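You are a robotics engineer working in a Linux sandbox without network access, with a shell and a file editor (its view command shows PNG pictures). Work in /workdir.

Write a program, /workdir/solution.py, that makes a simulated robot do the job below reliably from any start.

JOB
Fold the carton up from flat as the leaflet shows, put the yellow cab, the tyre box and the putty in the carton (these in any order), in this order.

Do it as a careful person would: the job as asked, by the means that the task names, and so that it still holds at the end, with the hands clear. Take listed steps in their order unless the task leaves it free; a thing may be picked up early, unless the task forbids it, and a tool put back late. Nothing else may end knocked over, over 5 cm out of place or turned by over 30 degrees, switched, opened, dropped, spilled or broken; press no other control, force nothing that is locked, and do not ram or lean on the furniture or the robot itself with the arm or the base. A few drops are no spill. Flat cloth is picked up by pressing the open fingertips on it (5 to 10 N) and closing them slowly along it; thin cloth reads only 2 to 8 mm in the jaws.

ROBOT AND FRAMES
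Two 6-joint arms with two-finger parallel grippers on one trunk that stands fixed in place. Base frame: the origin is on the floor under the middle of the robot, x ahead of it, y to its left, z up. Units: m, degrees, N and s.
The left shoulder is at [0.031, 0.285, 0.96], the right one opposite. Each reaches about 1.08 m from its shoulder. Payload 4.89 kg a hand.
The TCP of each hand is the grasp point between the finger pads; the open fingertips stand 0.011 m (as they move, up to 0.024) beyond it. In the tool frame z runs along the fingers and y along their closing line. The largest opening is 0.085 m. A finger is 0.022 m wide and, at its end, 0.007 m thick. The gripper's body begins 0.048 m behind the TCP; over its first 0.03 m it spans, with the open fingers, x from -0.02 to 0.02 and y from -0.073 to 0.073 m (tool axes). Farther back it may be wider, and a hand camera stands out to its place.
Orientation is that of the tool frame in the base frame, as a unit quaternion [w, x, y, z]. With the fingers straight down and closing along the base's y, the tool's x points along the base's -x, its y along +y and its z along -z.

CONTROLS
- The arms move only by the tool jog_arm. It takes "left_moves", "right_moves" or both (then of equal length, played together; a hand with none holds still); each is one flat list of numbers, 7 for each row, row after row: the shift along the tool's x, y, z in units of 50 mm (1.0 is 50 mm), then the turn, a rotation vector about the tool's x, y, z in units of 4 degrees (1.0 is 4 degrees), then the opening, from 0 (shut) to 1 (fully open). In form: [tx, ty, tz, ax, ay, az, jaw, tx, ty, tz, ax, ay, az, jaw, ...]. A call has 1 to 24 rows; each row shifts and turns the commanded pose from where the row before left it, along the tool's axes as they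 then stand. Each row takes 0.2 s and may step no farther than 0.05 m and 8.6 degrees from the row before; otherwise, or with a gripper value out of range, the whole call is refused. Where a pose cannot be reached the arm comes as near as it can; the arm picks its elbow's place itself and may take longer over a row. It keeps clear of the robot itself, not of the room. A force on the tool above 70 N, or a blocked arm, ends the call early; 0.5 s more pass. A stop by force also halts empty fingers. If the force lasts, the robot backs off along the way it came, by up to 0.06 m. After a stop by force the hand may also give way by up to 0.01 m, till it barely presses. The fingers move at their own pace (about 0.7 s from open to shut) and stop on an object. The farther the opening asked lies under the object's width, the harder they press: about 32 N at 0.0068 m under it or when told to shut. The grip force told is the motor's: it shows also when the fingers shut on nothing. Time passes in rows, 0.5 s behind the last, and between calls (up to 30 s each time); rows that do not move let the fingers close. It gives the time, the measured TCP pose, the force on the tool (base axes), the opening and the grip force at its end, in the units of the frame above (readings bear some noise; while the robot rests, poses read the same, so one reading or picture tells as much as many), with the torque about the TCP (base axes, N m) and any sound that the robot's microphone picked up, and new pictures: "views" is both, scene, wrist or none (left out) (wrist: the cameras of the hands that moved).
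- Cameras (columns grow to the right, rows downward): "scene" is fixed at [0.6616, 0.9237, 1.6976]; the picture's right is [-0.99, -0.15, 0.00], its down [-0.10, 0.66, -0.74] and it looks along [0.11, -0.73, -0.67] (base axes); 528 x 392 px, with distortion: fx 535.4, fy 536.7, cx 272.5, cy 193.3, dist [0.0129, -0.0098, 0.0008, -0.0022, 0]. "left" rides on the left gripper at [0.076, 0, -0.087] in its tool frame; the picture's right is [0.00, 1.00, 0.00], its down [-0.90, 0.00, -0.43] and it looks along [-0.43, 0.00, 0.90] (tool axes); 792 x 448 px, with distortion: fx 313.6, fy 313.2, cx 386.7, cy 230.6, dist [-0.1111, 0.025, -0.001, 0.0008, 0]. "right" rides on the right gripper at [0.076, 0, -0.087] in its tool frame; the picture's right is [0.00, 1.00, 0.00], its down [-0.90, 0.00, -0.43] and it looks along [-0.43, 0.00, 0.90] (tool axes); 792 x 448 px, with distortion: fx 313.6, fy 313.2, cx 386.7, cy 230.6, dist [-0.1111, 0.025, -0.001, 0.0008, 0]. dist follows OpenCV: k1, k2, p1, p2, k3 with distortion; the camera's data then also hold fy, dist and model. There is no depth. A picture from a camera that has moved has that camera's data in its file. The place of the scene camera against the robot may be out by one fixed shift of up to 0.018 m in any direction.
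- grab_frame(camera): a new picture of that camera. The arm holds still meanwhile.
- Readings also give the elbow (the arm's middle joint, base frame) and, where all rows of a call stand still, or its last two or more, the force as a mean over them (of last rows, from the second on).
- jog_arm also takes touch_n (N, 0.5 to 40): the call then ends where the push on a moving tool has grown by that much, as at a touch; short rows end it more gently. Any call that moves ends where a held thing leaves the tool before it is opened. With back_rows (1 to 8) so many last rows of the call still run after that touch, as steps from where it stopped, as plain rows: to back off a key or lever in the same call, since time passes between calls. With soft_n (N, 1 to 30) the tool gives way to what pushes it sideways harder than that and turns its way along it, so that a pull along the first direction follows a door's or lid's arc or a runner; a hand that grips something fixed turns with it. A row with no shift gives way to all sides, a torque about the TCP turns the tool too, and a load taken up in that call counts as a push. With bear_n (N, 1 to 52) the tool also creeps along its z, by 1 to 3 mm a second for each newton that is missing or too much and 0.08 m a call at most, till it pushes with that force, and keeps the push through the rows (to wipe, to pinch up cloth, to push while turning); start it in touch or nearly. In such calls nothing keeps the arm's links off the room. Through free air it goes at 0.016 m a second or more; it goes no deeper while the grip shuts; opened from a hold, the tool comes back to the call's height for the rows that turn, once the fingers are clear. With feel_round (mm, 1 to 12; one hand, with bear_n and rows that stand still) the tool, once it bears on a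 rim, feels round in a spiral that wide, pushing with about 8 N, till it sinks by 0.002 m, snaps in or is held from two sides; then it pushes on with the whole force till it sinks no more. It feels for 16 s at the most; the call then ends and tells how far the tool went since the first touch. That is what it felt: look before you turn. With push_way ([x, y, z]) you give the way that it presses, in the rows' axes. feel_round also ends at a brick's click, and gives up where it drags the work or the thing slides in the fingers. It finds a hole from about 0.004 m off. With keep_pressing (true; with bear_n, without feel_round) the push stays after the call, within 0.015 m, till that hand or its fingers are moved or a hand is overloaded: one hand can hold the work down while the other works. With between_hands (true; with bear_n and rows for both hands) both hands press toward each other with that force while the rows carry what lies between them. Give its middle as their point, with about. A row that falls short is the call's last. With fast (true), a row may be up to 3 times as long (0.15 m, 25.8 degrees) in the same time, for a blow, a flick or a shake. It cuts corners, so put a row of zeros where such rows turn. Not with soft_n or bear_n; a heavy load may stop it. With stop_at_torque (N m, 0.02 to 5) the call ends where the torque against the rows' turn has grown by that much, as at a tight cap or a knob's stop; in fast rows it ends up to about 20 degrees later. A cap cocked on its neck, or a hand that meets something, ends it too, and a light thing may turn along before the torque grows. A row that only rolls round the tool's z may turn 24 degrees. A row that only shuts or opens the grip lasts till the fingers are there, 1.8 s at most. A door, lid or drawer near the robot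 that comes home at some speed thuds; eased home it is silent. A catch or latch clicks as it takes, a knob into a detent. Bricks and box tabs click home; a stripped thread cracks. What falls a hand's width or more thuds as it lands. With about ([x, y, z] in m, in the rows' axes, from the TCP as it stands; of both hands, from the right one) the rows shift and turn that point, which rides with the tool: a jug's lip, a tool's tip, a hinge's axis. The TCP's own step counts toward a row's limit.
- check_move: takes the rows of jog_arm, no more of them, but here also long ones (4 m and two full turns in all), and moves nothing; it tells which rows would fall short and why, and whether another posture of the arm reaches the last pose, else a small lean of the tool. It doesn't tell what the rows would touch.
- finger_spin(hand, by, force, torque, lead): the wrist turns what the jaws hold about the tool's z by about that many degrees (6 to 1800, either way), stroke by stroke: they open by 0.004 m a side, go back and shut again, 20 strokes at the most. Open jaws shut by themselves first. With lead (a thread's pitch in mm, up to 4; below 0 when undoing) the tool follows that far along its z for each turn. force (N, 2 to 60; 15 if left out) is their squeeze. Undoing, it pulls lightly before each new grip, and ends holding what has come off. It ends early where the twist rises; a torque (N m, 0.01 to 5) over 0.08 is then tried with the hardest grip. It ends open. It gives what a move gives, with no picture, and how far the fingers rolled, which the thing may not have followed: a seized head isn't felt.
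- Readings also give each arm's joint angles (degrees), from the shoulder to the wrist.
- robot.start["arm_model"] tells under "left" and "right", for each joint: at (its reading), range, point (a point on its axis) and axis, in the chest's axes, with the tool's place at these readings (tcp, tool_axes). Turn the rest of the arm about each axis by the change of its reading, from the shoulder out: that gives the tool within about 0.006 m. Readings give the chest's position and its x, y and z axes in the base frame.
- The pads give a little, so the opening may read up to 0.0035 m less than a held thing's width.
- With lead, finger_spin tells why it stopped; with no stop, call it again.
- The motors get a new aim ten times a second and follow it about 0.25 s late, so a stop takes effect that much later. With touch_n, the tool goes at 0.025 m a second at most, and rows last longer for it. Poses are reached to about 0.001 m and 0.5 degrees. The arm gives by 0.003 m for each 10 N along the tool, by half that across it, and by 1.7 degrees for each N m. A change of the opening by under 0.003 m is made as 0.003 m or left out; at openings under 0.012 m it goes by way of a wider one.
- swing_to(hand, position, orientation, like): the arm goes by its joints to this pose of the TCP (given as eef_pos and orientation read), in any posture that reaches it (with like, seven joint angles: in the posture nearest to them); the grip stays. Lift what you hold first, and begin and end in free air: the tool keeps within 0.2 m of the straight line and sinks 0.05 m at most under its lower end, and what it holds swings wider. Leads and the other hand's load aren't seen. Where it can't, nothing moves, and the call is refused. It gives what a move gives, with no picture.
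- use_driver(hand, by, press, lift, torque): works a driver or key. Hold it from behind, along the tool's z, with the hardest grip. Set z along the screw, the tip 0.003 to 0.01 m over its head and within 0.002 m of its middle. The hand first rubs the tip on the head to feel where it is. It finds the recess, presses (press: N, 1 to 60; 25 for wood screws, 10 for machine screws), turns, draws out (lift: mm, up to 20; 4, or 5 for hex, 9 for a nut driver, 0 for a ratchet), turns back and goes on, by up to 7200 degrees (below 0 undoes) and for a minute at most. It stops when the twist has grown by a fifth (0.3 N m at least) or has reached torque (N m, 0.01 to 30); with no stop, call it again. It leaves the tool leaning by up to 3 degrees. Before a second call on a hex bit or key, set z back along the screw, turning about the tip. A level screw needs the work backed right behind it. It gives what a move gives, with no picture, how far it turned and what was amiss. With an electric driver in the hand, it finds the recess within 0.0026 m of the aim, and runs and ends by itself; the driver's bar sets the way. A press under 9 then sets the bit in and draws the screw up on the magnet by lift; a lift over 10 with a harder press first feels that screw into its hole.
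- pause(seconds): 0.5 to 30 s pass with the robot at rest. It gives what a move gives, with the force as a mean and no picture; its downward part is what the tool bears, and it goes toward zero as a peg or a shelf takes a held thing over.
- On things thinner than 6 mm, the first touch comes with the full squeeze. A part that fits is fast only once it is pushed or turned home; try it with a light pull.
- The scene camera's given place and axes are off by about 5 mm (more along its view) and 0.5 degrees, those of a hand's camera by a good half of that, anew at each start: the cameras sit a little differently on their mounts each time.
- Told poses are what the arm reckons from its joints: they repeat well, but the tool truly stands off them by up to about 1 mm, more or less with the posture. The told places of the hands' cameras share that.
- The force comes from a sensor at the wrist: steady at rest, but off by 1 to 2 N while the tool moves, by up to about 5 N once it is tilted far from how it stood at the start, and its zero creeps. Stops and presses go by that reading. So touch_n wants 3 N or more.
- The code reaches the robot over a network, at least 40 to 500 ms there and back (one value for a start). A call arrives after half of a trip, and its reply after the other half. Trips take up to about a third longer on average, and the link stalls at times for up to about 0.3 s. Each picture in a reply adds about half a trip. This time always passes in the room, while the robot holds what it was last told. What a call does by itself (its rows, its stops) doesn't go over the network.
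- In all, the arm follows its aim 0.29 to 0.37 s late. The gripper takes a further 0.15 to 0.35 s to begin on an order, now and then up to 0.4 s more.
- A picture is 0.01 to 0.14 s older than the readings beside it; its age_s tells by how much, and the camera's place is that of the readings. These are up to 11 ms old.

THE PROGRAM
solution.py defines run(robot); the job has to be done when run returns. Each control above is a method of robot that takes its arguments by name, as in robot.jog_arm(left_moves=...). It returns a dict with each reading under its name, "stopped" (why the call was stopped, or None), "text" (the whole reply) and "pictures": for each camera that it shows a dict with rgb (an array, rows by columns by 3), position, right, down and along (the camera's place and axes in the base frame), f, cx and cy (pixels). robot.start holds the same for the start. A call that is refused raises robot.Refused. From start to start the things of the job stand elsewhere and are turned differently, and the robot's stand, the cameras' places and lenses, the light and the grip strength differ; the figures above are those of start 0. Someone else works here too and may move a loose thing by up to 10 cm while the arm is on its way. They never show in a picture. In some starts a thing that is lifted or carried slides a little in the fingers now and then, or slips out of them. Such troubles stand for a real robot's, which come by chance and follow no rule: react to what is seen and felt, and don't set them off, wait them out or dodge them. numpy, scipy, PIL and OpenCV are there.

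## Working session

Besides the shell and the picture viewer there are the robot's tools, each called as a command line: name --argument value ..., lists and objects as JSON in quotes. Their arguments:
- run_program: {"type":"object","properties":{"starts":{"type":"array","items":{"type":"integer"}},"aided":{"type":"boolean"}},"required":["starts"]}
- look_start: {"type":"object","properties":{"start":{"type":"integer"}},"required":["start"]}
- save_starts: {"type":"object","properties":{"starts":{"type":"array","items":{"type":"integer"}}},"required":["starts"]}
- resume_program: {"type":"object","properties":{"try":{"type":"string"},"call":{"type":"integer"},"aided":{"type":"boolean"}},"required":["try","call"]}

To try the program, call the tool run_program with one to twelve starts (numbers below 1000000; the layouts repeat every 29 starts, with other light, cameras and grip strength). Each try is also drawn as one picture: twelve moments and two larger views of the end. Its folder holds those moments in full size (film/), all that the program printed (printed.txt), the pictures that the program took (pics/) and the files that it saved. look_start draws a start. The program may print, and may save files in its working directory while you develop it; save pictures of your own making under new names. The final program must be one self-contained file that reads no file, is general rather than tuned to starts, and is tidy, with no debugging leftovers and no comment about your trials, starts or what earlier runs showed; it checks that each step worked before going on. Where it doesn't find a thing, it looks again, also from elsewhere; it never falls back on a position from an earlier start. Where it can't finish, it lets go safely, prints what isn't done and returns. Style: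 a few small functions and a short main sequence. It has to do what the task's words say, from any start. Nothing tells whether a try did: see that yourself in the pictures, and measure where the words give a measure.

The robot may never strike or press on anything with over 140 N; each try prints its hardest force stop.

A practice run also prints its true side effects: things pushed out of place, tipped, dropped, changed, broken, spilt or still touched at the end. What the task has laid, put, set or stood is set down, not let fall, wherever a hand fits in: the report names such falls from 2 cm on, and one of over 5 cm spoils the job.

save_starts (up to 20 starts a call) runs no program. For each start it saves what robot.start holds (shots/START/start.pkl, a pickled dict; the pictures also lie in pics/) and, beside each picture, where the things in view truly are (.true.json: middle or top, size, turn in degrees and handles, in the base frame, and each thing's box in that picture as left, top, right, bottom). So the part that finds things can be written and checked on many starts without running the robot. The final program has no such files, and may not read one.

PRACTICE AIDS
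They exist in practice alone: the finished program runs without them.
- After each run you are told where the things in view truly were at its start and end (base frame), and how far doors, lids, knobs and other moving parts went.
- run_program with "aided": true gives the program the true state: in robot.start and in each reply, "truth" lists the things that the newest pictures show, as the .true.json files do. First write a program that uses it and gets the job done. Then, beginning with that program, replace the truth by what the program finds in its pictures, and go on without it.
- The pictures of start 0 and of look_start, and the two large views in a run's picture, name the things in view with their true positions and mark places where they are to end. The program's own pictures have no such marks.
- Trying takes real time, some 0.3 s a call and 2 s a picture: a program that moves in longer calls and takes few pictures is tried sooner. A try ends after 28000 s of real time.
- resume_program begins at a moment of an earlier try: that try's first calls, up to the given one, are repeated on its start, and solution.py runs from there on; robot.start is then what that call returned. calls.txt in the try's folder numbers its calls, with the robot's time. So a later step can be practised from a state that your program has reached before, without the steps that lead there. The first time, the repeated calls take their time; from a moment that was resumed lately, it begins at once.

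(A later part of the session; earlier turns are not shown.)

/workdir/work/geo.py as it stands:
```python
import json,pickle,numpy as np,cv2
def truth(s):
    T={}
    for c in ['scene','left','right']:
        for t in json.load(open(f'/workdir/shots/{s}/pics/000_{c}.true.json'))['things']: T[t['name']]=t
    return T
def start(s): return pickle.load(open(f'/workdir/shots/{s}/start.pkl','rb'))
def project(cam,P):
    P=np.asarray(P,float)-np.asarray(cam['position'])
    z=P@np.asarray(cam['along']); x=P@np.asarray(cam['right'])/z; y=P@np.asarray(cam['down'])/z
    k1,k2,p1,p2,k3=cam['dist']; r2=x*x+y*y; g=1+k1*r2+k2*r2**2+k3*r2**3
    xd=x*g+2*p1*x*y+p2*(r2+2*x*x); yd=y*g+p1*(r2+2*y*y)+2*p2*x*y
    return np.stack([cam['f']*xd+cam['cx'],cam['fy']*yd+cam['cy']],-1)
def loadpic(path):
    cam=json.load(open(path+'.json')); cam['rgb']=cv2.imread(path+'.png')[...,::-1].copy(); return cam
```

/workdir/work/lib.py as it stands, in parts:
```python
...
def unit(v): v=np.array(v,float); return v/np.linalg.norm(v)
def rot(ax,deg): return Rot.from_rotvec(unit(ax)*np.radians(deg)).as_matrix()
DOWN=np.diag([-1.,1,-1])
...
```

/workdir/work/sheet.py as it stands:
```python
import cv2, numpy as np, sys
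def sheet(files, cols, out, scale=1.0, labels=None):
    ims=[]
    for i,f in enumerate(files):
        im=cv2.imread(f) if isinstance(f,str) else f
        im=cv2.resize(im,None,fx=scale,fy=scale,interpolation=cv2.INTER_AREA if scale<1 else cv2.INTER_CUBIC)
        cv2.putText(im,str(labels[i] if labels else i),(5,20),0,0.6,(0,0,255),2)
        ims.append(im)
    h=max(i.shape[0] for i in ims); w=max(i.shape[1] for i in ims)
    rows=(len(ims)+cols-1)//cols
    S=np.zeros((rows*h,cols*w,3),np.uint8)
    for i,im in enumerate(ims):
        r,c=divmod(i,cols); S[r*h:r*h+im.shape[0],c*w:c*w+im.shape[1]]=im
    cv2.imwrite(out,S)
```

View /workdir/work/lay_a.png

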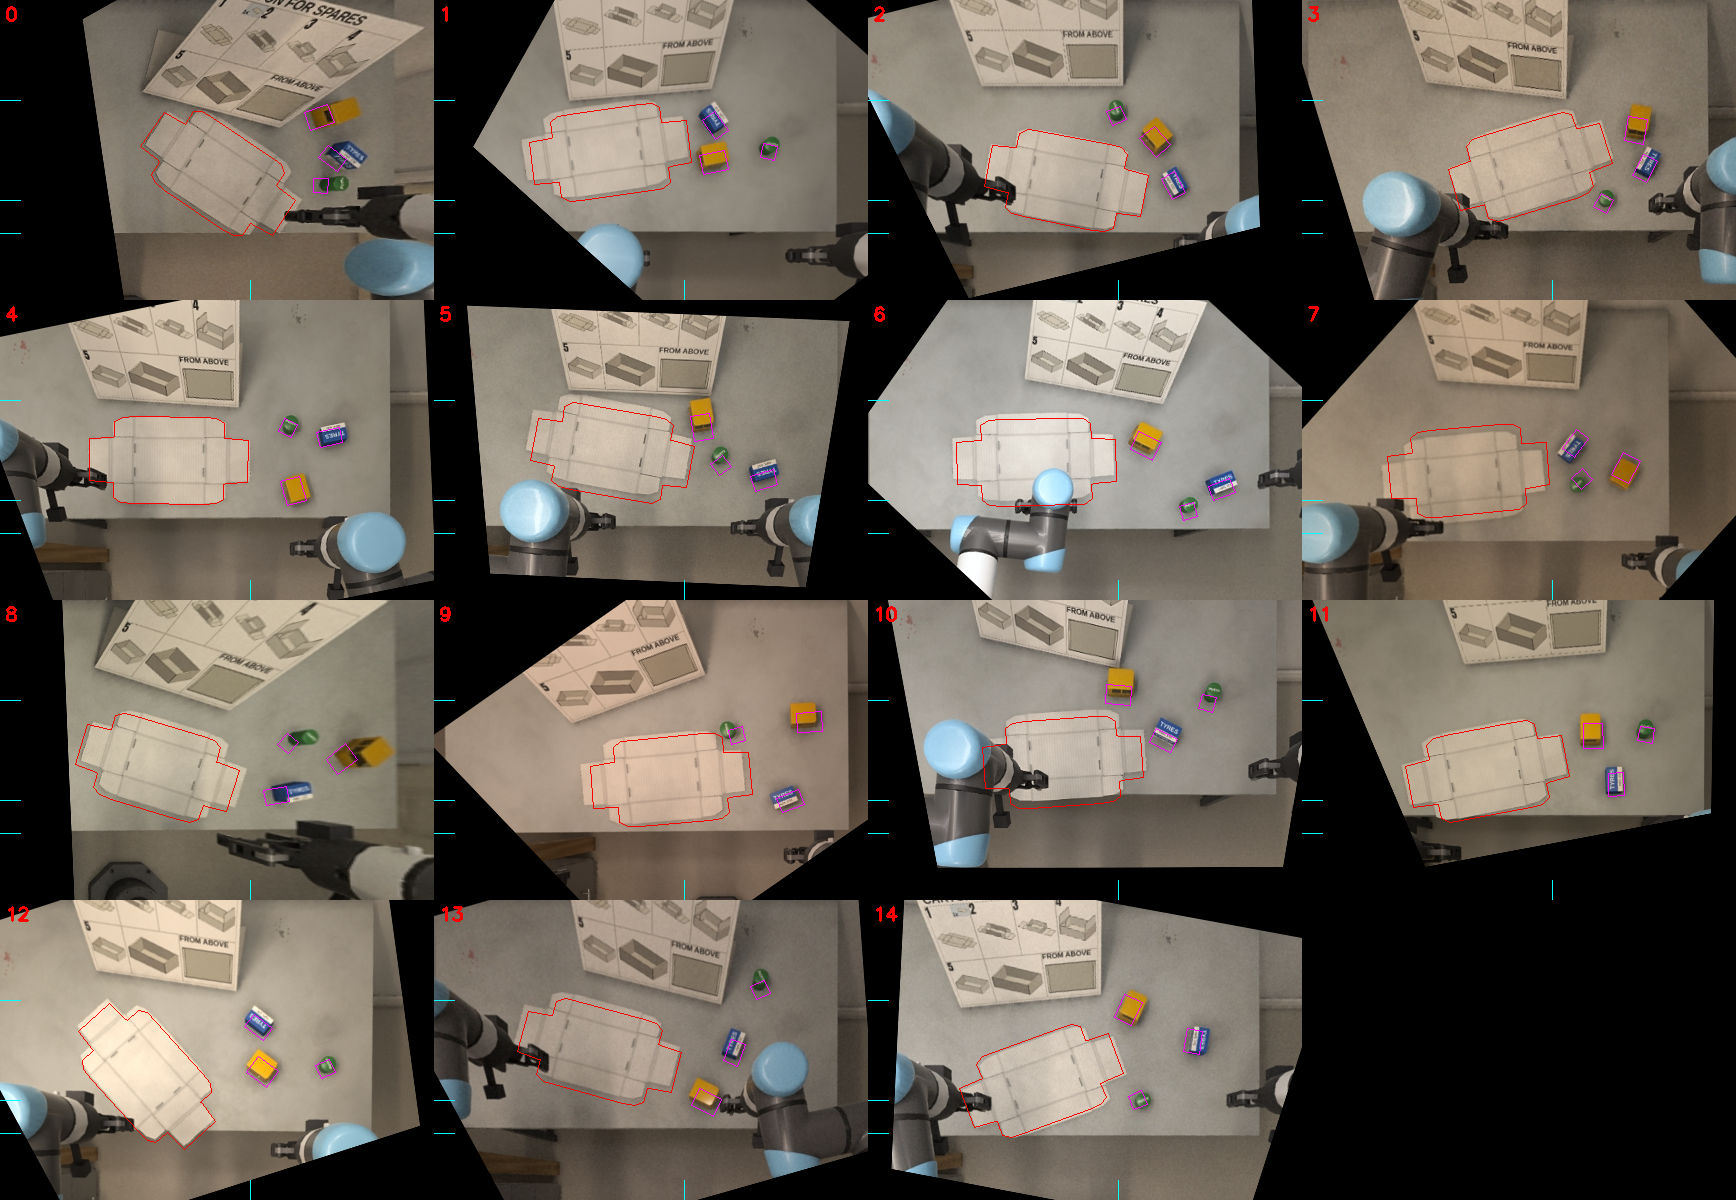

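View /workdir/work/lay_b.png

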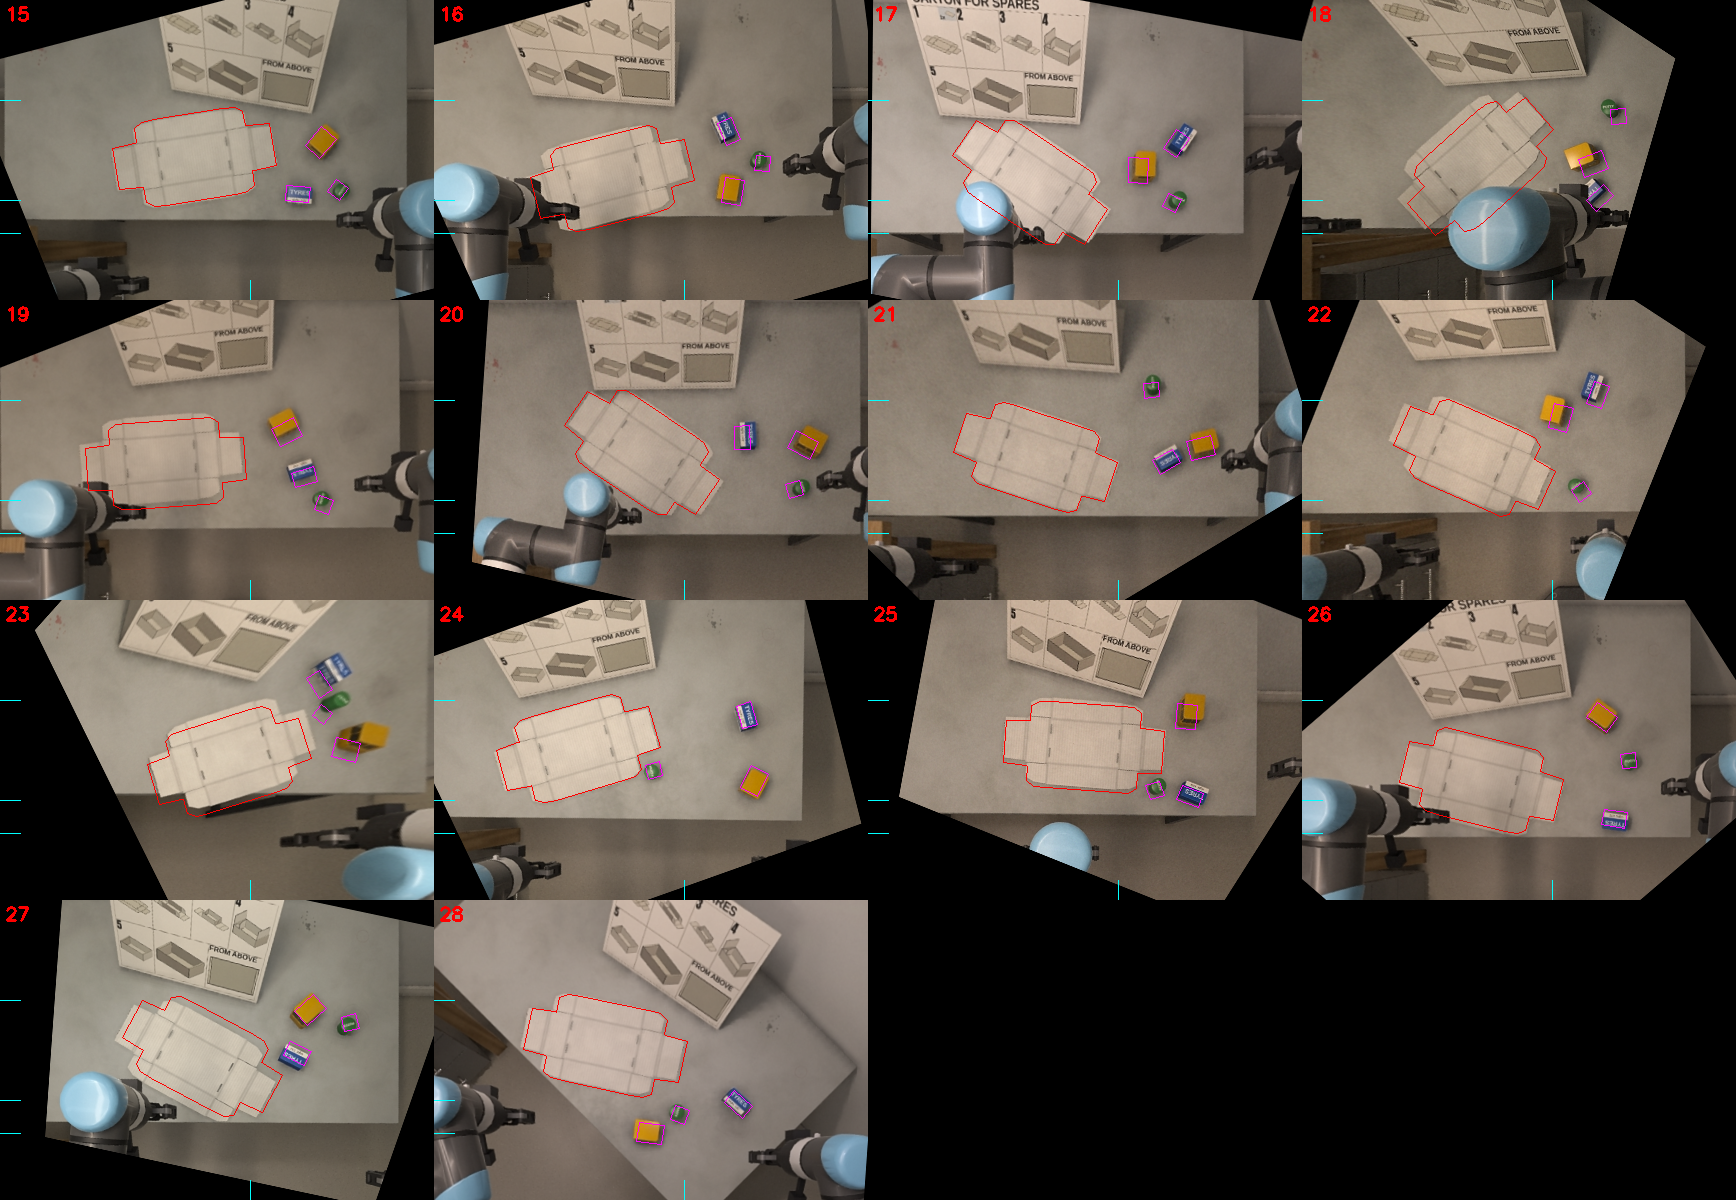

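```bash
cd /workdir; for r in 003 004 005 006 012; do echo == $r; head -30 runs/${r}_*/log.txt | cut -c1-220; done; sed -n 1,40p runs/012_start9/calls.txt | tr '\n' ';'; ls runs/012_start9
```

```text
== 003
== 004
== 005
clock: 21.3
left_eef_pos: [0.6206, 0.0685, 0.7653]
left_orientation: [-0.003, -0.041, 0.999, -0.001]
stopped in row 11 (left hand): the force on the tool changed by as much as was asked; the commanded pose now lies on the row's line, as far along as the tool got
[0] start t=21.3 | L tip [-141.6   34.8    1.3] F [-0.7 -0.3 -0.9] w 0.0 | R tip [ 19.9 -49.9   6.2] F [ 1.2 -3.7 15.2] w 0.0 STOP stopped in row 11 (left hand): the force on the tool changed by as much as was asked; the
      C [0. 0. 1.] yaw 0 tilt 0 L1=0 L2=0 R1=0 R2=-0 R3=-0 eLB=0 eLF=0 eRB=0 eRF=0 wB=0 wF=0
[1] preload t=23.1 | L tip [-140.5   34.6    0.7] F [-3.1  0.9 -0.8] w 0.0 | R tip [ 19.9 -49.9   6.2] F [ 1.5 -3.8 14.9] w 0.0
      C [0. 0. 1.] yaw 0 tilt 0 L1=0 L2=0 R1=0 R2=-0 R3=-0 eLB=0 eLF=0 eRB=0 eRF=0 wB=0 wF=0
[2] arc 3 t=24.5 | L tip [-140.5   34.2    3.6] F [-3.8 -0.2 -1.1] w 0.0 | R tip [ 20.  -49.9   6.2] F [ 1.5 -3.5 14.9] w 0.0
      C [0. 0. 1.] yaw 0 tilt 0 L1=0 L2=0 R1=0 R2=-0 R3=-0 eLB=0 eLF=0 eRB=0 eRF=0 wB=0 wF=2
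[3] arc 6 t=26.0 | L tip [-139.2   33.9    7.8] F [-1.1  0.4 -0.5] w 0.0 | R tip [ 20.  -49.9   6.2] F [ 1.3 -3.9 15.1] w 0.0
      C [0. 0. 1.] yaw 0 tilt 0 L1=0 L2=0 R1=0 R2=-0 R3=-0 eLB=0 eLF=0 eRB=0 eRF=0 wB=0 wF=1
[4] arc 10 t=27.7 | L tip [-139.1   34.6   12.3] F [-0.4  0.3 -1.2] w 0.0 | R tip [ 20.  -49.9   6.2] F [ 1.1 -3.5 14.6] w 0.0
      C [0. 0. 1.] yaw 0 tilt 0 L1=0 L2=0 R1=0 R2=-0 R3=-0 eLB=0 eLF=0 eRB=0 eRF=0 wB=0 wF=1
[5] arc 15 t=29.5 | L tip [-137.4   34.8   17.5] F [-0.9  0.7 -0.6] w 0.0 | R tip [ 20.  -49.8   6.2] F [ 1.5 -3.8 15.1] w 0.0
      C [0. 0. 1.] yaw 0 tilt 0 L1=0 L2=0 R1=0 R2=-0 R3=-0 eLB=0 eLF=0 eRB=0 eRF=0 wB=0 wF=1
[6] arc 20 t=31.1 | L tip [-135.7   34.7   23. ] F [-0.6  0.3 -0.9] w 0.0 | R tip [ 20.  -49.8   6.2] F [ 1.  -3.5 15.2] w 0.0
      C [0. 0. 1.] yaw 0 tilt 0 L1=0 L2=0 R1=0 R2=-0 R3=-0 eLB=0 eLF=0 eRB=0 eRF=0 wB=0 wF=1
[7] arc 25 t=32.7 | L tip [-133.5   34.5   27.9] F [-0.8  0.3 -0.2] w 0.0 | R tip [ 20.  -49.8   6.2] F [ 1.4 -3.7 15.1] w 0.0
      C [0. 0. 1.] yaw 0 tilt 0 L1=0 L2=0 R1=0 R2=-0 R3=-0 eLB=0 eLF=0 eRB=0 eRF=0 wB=0 wF=1
== 006
[1] bear t=23.7 | R tip [ 20.1 -49.6   6. ] F [-2.9 -8.9 23.2] w 0.0
      C [0. 0. 1.] yaw 0 tilt 0 L1=0 L2=0 R1=0 R2=-0 R3=-0 eLB=0 eLF=0 eRB=0 eRF=0 wB=0 wF=0
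[2] low t=24.9 | L tip [-141.9   34.    -0.1] F [-0.7  0.4 -0.1] w 0.0
      C [0. 0. 1.] yaw 0 tilt 0 L1=0 L2=0 R1=0 R2=-0 R3=-0 eLB=0 eLF=0 eRB=0 eRF=0 wB=0 wF=0
[3] preload t=26.9 | L tip [-139.6   34.7    0.2] F [-7.3  2.4  1.8] w 0.0 | R tip [ 20.6 -49.3   6.2] F [ 0.6 -8.1 22.4] w 0.0
      C [1. 1. 1.] yaw 0 tilt 0 L1=0 L2=0 R1=0 R2=-0 R3=-0 eLB=0 eLF=0 eRB=0 eRF=0 wB=0 wF=-0
[4] lift 0 t=29.3 | L tip [-138.8   35.2    4.6] F [-5.9  2.6 -2.1] w 0.0 | R tip [ 20.9 -49.    6.2] F [ 1.2 -7.4 22.6] w 0.0
      C [1. 1. 1.] yaw -1 tilt 0 L1=0 L2=0 R1=0 R2=-0 R3=-0 eLB=0 eLF=0 eRB=0 eRF=0 wB=0 wF=4
[5] lift 1 t=31.8 | L tip [-129.9   33.9   12.5] F [-1.1  0.3 -0.9] w 0.0 | R tip [ 21.  -48.8   6.1] F [ 1.6 -6.9 24.3] w 0.0
      C [1. 1. 1.] yaw -1 tilt 0 L1=0 L2=0 R1=0 R2=-0 R3=-0 eLB=0 eLF=0 eRB=0 eRF=0 wB=0 wF=1
[6] lift 2 t=34.2 | L tip [-121.1   34.6   19.2] F [-1.3  0.1 -0.6] w 0.0 | R tip [ 21.  -48.8   6.1] F [ 1.7 -6.7 24.4] w 0.0
      C [1. 1. 1.] yaw -1 tilt 0 L1=0 L2=0 R1=0 R2=-0 R3=-0 eLB=0 eLF=0 eRB=0 eRF=0 wB=0 wF=1
[7] lift 3 t=36.7 | L tip [-112.6   34.    25.6] F [-1.   0.6 -0.6] w 0.0 | R tip [ 21.  -48.7   6.1] F [ 1.5 -6.5 24.2] w 0.0
      C [1. 1. 1.] yaw -1 tilt 0 L1=0 L2=0 R1=0 R2=-0 R3=-0 eLB=0 eLF=0 eRB=0 eRF=0 wB=0 wF=1
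== 012
dragged [0.657 0.067 0.74 ] 1.6768216683981727 9.6
dragged [0.647 0.069 0.74 ] 0.5045421520134212 16.1
[10] hold back: F [-5.9 -2.3 23.7] wB=-0.0 C [0. 1. 2.] yaw 0 tilt 0
[13] V: F [-2.3 -1.3 -1.9] wB=58.3 wF=4.6 C [33.  1. 59.] yaw -1 tilt 59
[14] V down: F [-0.8 -1.1 -0.6] wB=25.6 wF=1.3 C [ 8.  1. 31.] yaw -1 tilt 26
[16] V free: F [ 1.2 -0.   0.3] wB=25.2 wF=1.0 C [ 2. -0.  1.] yaw 0 tilt 0
[18] hold: F [-7.2 -2.3 30. ]  C [ 1. -0.  1.] yaw -0 tilt 0
[20] wall: F [-5.8 -0.2  1.6] wF=133.3 wB=25.2 eLF=-0.1 eLB=0.0 C [ 2. -0.  1.] yaw -1 tilt 0
[21] held: F [-5.  -0.6  1.6] wF=133.5 wB=25.2 eLF=-0.1 eLB=0.0 C [ 2. -0.  1.] yaw -1 tilt 0
[23] free: F [-1.1 -0.9 -1.1] wF=77.6 wB=25.2 eLF=-0.1 eLB=0.0 C [ 2. -0.  1.] yaw -1 tilt 0
[27] hold: F [-6.9 -2.3 29.8]  C [0. 0. 1.] yaw -0 tilt 0
[30] wall: F [4.3 0.3 3.3] wF=77.6 wB=135.3 eLF=-0.1 eLB=-1.4 C [0. 0. 1.] yaw -0 tilt 0
[31] held: F [ 4.2 -0.2  2.4] wF=77.6 wB=135.9 eLF=-0.1 eLB=-2.8 C [0. 0. 1.] yaw -0 tilt 0
[33] free: F [-0.8  0.2  0.5] wF=77.6 wB=79.2 eLF=-0.1 eLB=-1.2 C [0. 0. 1.] yaw -0 tilt 0
[36] end t=98.2 | L tip [106.2  49.8  91.1] F [-1.1  0.3  0.5] w 0.0 | R tip [ -6.9 -44.8  89.5] F [ 1.1 -0.2  0.1] w 0.0
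      C [0. 0. 1.] yaw -0 tilt 0 L1=0 L2=0 R1=0 R2=0 R3=-0 eLB=-1 eLF=-0 eRB=-1 eRF=-0 wB=79 wF=78
1 3.5 s jog_arm;2 5.3 s jog_arm;3 8.3 s jog_arm;4 9.6 s jog_arm;5 11.7 s jog_arm;6 13.5 s jog_arm;7 14.9 s jog_arm;8 16.1 s jog_arm;9 20.6 s jog_arm;10 23.1 s jog_arm;11 26.7 s jog_arm;12 32.6 s jog_arm;13 34.6 s jog_arm;14 38.0 s jog_arm;15 39.8 s jog_arm;16 41.2 s jog_arm;17 45.5 s jog_arm;18 48.0 s jog_arm;19 49.2 s jog_arm;20 54.8 s jog_arm;21 60.5 s jog_arm;22 63.2 s jog_arm;23 65.5 s jog_arm;24 67.3 s jog_arm;25 68.5 s jog_arm;26 70.3 s jog_arm;27 72.8 s jog_arm;28 75.6 s jog_arm;29 77.0 s jog_arm;30 82.7 s jog_arm;31 88.4 s jog_arm;32 91.2 s jog_arm;33 92.6 s jog_arm;34 94.4 s jog_arm;35 96.1 s jog_arm;36 98.2 s jog_arm;calls.txt
film
film.png
log.txt
pics
printed.txt
solution.pyhead: cannot open 'runs/003_*/log.txt' for reading: No such file or directory
head: cannot open 'runs/004_*/log.txt' for reading: No such file or directory
```

```bash
cd /workdir/work; python -c "
from sheet import *
f=[f'/workdir/shots/{s}/pics/000_left.png' for s in (0,4,8,10,13,18,24,28)]
sheet(f,2,'v.png',1.0,[0,4,8,10,13,18,24,28])"
```

```text
(no output)
```

View /workdir/work/v.png

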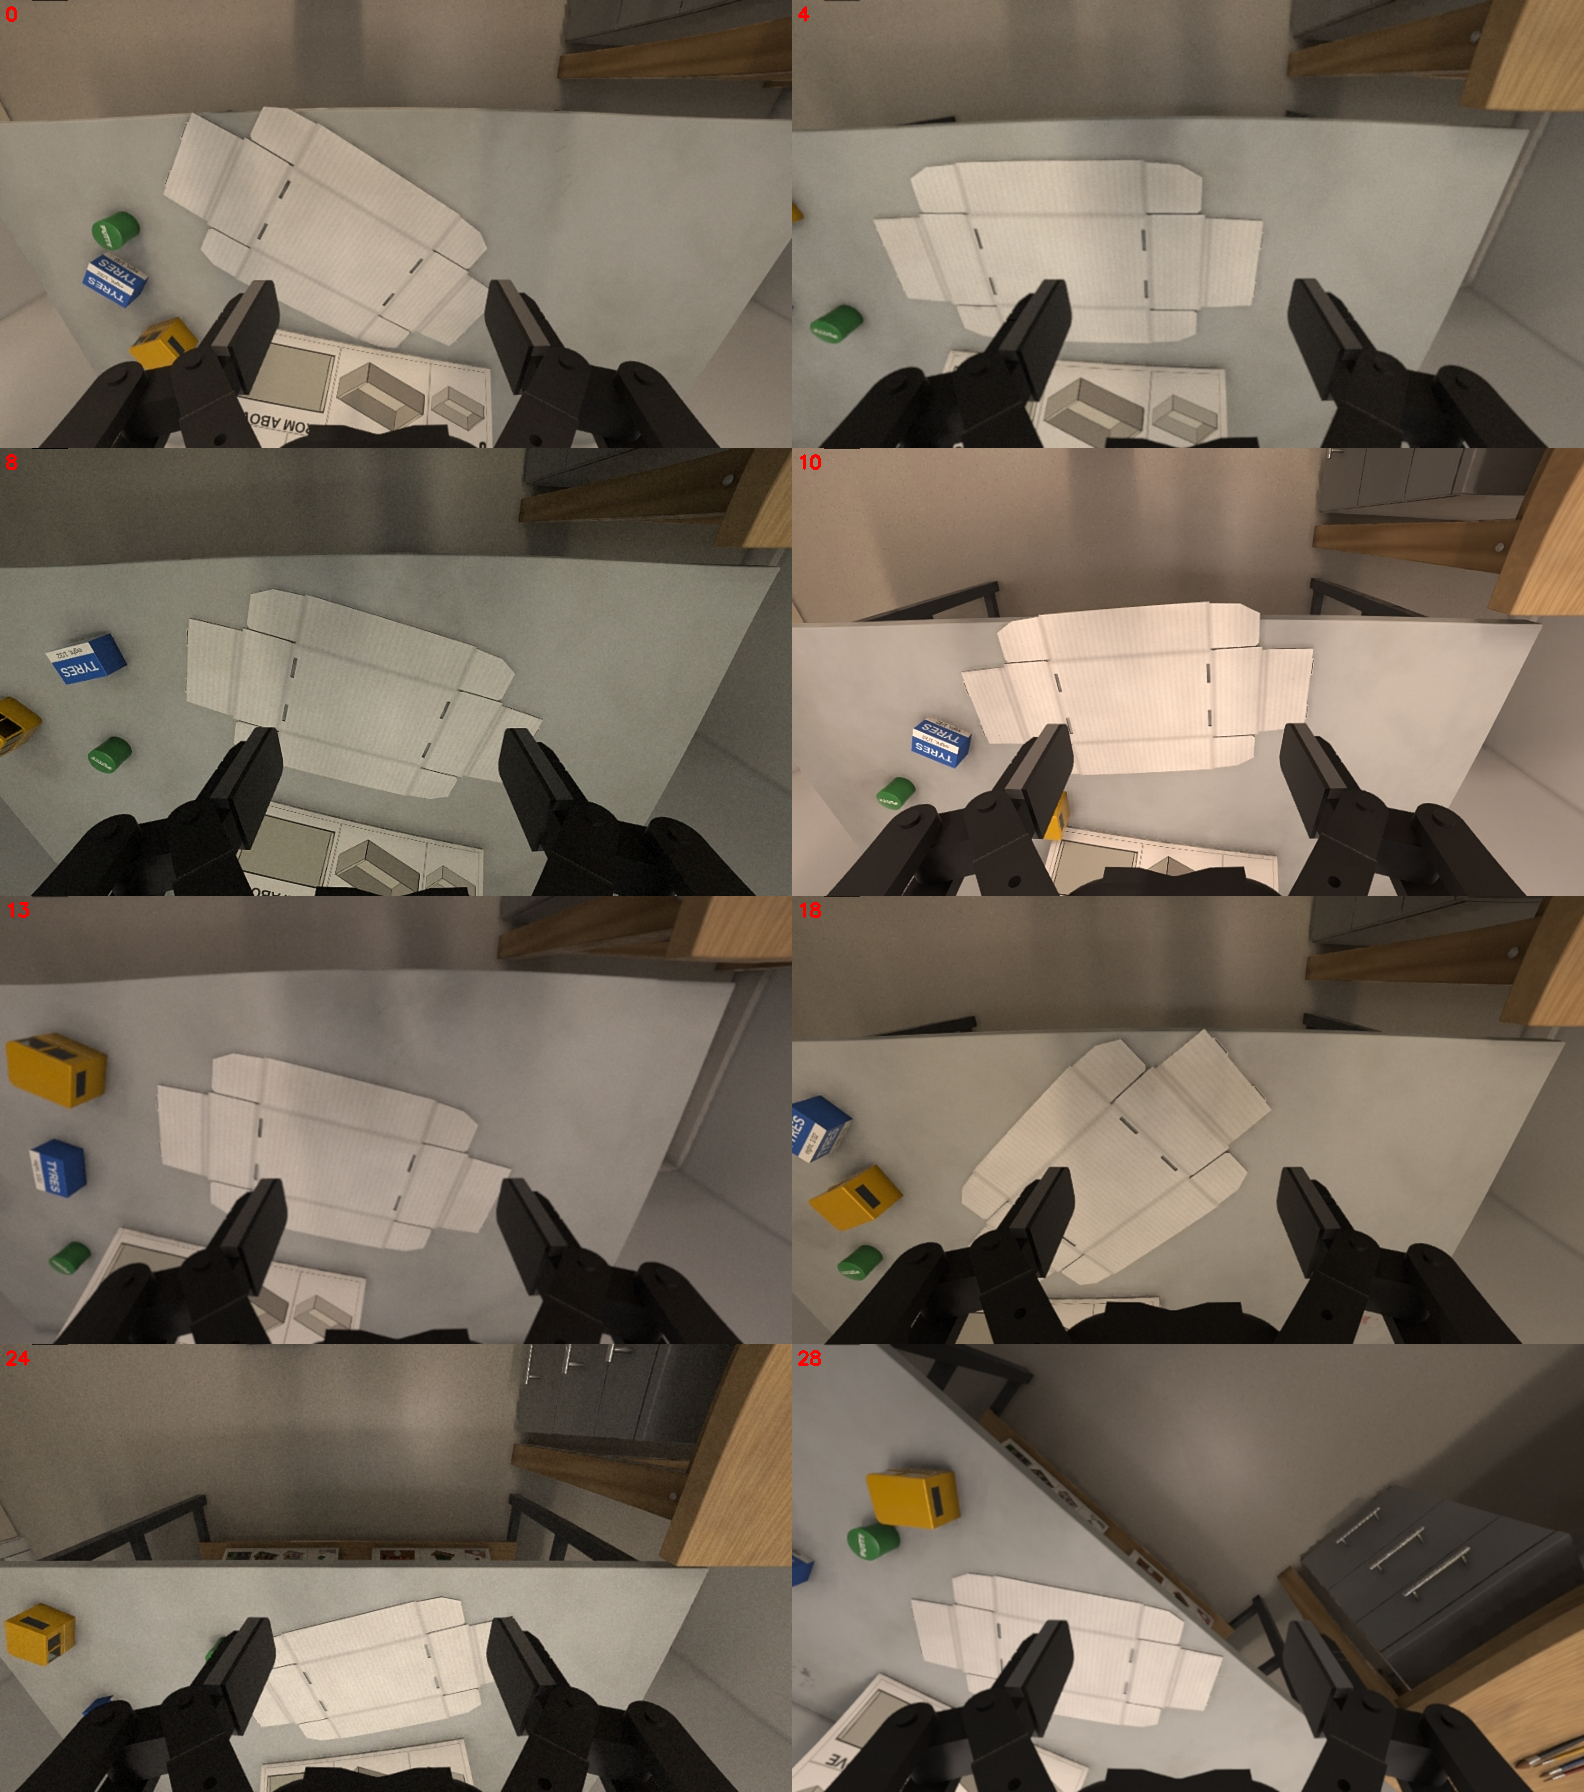

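```bash
cd /workdir/work; python - <<'E'
from geo import *
import pprint
st=start(9); pprint.pprint(st['arm_model'],width=170,compact=True); print([k for k in st]); print(st['text'])
for s in (0,5,28): print(start(s)['chest position'], start(s)['chest axes'])
E
```

```text
{'left': {'at': [12.42, 3.68, 0.0, 97.39, 101.07, 89.99, 12.41],
          'axis': [[0.0, 0.0, -1.0], [0.2151, 0.9766, 0.0], [0.0, 0.0, 0.0], [0.2151, 0.9766, 0.0], [-0.2151, -0.9766, 0.0], [0.9766, -0.2151, 0.0002],
                   [-0.0001, 0.0002, 1.0]],
          'point': [[0.06, 0.42, 0.0], [0.0303, 0.2852, 0.0], [0.0303, 0.2852, 0.0], [0.0851, 0.4073, 0.4241], [0.4608, 0.3245, 0.3489], [0.4335, 0.2005, 0.3489],
                    [0.5312, 0.179, 0.2489]],
          'range': [[-170.0, 170.0], [-95.0, 112.0], [0.0, 0.0], [2.0, 164.0], [-66.0, 273.0], [-170.0, 170.0], [-175.0, 175.0]],
          'slides': [False, False, False, False, False, False, False],
          'tcp': [0.5312, 0.1789, 0.1069],
          'tool_axes': [[-1.0, 0.0002, -0.0001], [0.0002, 1.0, -0.0002], [0.0001, -0.0002, -1.0]]},
 'right': {'at': [-10.52, 3.55, 0.0, 108.93, 112.44, 90.15, -10.59],
           'axis': [[0.0, 0.0, 1.0], [0.1826, 0.9832, 0.0], [0.0, 0.0, 0.0], [0.1826, 0.9832, 0.0], [-0.1826, -0.9832, 0.0], [-0.9832, 0.1826, 0.0008],
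                    [-0.0012, -0.0024, -1.0]],
           'point': [[0.06, -0.42, 0.0], [0.0852, -0.2843, 0.0], [0.0852, -0.2843, 0.0], [0.0872, -0.4179, 0.4242], [0.4433, -0.4841, 0.2743], [0.4665, -0.3592, 0.2743],
                     [0.5647, -0.3777, 0.1742]],
           'range': [[-170.0, 170.0], [-95.0, 112.0], [0.0, 0.0], [2.0, 164.0], [-66.0, 273.0], [-170.0, 170.0], [-175.0, 175.0]],
           'slides': [False, False, False, False, False, False, False],
           'tcp': [0.5645, -0.378, 0.0321],
           'tool_axes': [[-1.0, -0.0011, 0.0012], [-0.0011, 1.0, -0.0024], [-0.0012, -0.0024, -1.0]]}}
['stopped', 'text', 'clock', 'left_eef_pos', 'left_orientation', 'left_ft_force', 'left_ft_torque', 'left_grip_width', 'left_gripper_force', 'left_joint angles', 'left_elbow', 'right_eef_pos', 'right_orientation', 'right_ft_force', 'right_ft_torque', 'right_grip_width', 'right_gripper_force', 'right_joint angles', 'right_elbow', 'chest position', 'chest axes', 'pictures', 'arm_model']
clock: 0.0
left_eef_pos: [0.5312, 0.1789, 1.0669]
left_orientation: [0.0, 0.0, 1.0, 0.0]
left_ft_force: [0.0, 0.0, 0.0]
left_ft_torque: [0.0, 0.0, 0.0]
left_grip_width: 0.085
left_gripper_force: 0.0
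left_joint angles: [12.4, 3.7, 0.0, 97.4, 101.1, 90.0, 12.4]
left_elbow: [0.085, 0.407, 1.384]
right_eef_pos: [0.5644, -0.3779, 0.9922]
right_orientation: [-0.001, -0.001, 1.0, -0.001]
right_ft_force: [0.0, 0.0, 0.0]
right_ft_torque: [0.0, 0.0, 0.0]
right_grip_width: 0.085
right_gripper_force: 0.1
right_joint angles: [-10.5, 3.6, 0.0, 108.9, 112.4, 90.1, -10.6]
right_elbow: [0.087, -0.4177, 1.3839]
chest position: [0.0002, 0.0, 0.96]
chest axes: [[1.0, 0.0, 0.0], [0.0, 1.0, 0.0], [0.0, 0.0, 1.0]]
[-0.0001, 0.0, 0.96] [[1.0, 0.0, 0.0], [0.0, 1.0, 0.0], [0.0, 0.0, 1.0]]
[0.0001, -0.0001, 0.9598] [[1.0, 0.0, 0.0], [0.0, 1.0, 0.0], [0.0, 0.0, 1.0]]
[-0.0001, -0.0001, 0.96] [[1.0, 0.0, 0.0], [0.0, 1.0, 0.0], [0.0, 0.0, 1.0]]
```

```bash
cd /workdir/work; cat > kin.py <<'E'
import numpy as np
from lib import rot,DOWN,unit,reach_of
SIDE={'left':1,'right':-1}
def slack(h,p,R):
    s=SIDE[h]; W=p-0.242*R[:,2]-np.array([0.06,0.42*s,0.96])
    pan=np.arctan2(W[1],W[0])+s*np.arcsin(0.127/np.hypot(W[0],W[1]))
    n=np.array([-np.sin(pan),np.cos(pan),0]); a=unit(np.cross(R[:,2],n))
    V=W-0.1*a; V-=n*(V@n)
    return 0.817-np.linalg.norm(V)
def roll_joint(h,p,R):
    s=SIDE[h]; W=p-0.242*R[:,2]-np.array([0.06,0.42*s,0.96])
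    pan=np.arctan2(W[1],W[0])+s*np.arcsin(0.127/np.hypot(W[0],W[1]))
    n=np.array([-np.sin(pan),np.cos(pan),0]); a=unit(np.cross(R[:,2],n))
    return np.degrees(np.arctan2(R[:,1]@a,-R[:,0]@a))
def tool(pitch=0,lean=0,roll=0): return rot([1,0,0],-lean)@rot([0,1,0],pitch)@rot([0,0,1],roll)@DOWN
if __name__=='__main__':
    from geo import *
    for h in SIDE:
        st=start(9); p=np.array(st[h+'_eef_pos']); print(slack(h,p,DOWN),roll_joint(h,p,DOWN),st[h+'_joint angles'],0.817-np.sqrt(.425**2+.392**2+2*.425*.392*np.cos(np.radians(st[h+'_joint angles'][3]))))
    poses={'drag':((0,-145,60),tool(0,-10)),'back':((90,-40,60),tool(0,-25,90)),'wall':((8,-45,90),tool(0,-25)),'floor':((0,-35,90),tool(0,-20,90)),'ear':((45,-70,95),tool(6,-10)),'raise':((0,-72,75),tool()),'pack':((0,67,130),tool())}
    for xc in (0.63,0.66,0.70,0.73,0.765):
        res={}
        for k,(t,R) in poses.items():
            ys=[y for y in np.arange(-0.2,0.5,0.005) if slack('right',np.array([xc,y,0.74])+np.array(t)/1000-R[:,2]*0.024,R)>0.012]
            res[k]=round(float(max(ys)),3)
        print(xc,res)
    for s in range(29):
        T=truth(s); o=[]
        for n in('yellow cab','tyre box','putty'):
            t=T[n]; p=np.array([*t['centre'][:2],0.74+t['size'][2]-0.012]); best=[]
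            for k in (range(4) if n!='putty' else np.arange(0,4,0.2)):
                a=t['yaw']+90*k
                ok=[tl for tl in range(0,70,3) if min(slack('right',p+[0,0,dz],rot([0,0,1],a)@tool(-tl)) for dz in(0,0.06))>0.01]
                best.append(ok[0] if ok else 99)
            if min(best)>0: o.append((n,min(best[0],best[2]) if n!='putty' else min(best),min(best)))
        if o: print(s,o)
E
python kin.py
```

```text
0.2757115104592821 -13.214601378709766 [12.4, 3.7, 0.0, 97.4, 101.1, 90.0, 12.4] 0.2772090152472384
0.34028624075474584 -9.76031381956855 [-10.5, 3.6, 0.0, 108.9, 112.4, 90.1, -10.6] 0.34122724304939794
0.63 {'drag': 0.475, 'back': 0.355, 'wall': 0.43, 'floor': 0.405, 'ear': 0.325, 'raise': 0.35, 'pack': 0.2}
0.66 {'drag': 0.45, 'back': 0.32, 'wall': 0.405, 'floor': 0.38, 'ear': 0.295, 'raise': 0.325, 'pack': 0.175}
0.7 {'drag': 0.415, 'back': 0.27, 'wall': 0.37, 'floor': 0.345, 'ear': 0.245, 'raise': 0.29, 'pack': 0.135}
0.73 {'drag': 0.38, 'back': 0.23, 'wall': 0.335, 'floor': 0.315, 'ear': 0.205, 'raise': 0.26, 'pack': 0.105}
0.765 {'drag': 0.34, 'back': 0.175, 'wall': 0.295, 'floor': 0.27, 'ear': 0.15, 'raise': 0.215, 'pack': 0.06}
0 [('yellow cab', 21, 3)]
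1 [('tyre box', 6, 6)]
2 [('putty', 21, 21)]
4 [('putty', 3, 3)]
5 [('yellow cab', 9, 9)]
10 [('yellow cab', 99, 99), ('putty', 9, 9)]
12 [('tyre box', 12, 12)]
13 [('putty', 21, 21)]
14 [('yellow cab', 36, 30)]
18 [('putty', 3, 3)]
21 [('putty', 30, 30)]
22 [('yellow cab', 21, 21), ('tyre box', 30, 30)]
23 [('tyre box', 30, 30), ('putty', 3, 3)]
24 [('tyre box', 6, 6)]
25 [('yellow cab', 3, 3)]
26 [('yellow cab', 9, 9)]
27 [('yellow cab', 21, 12)]
```

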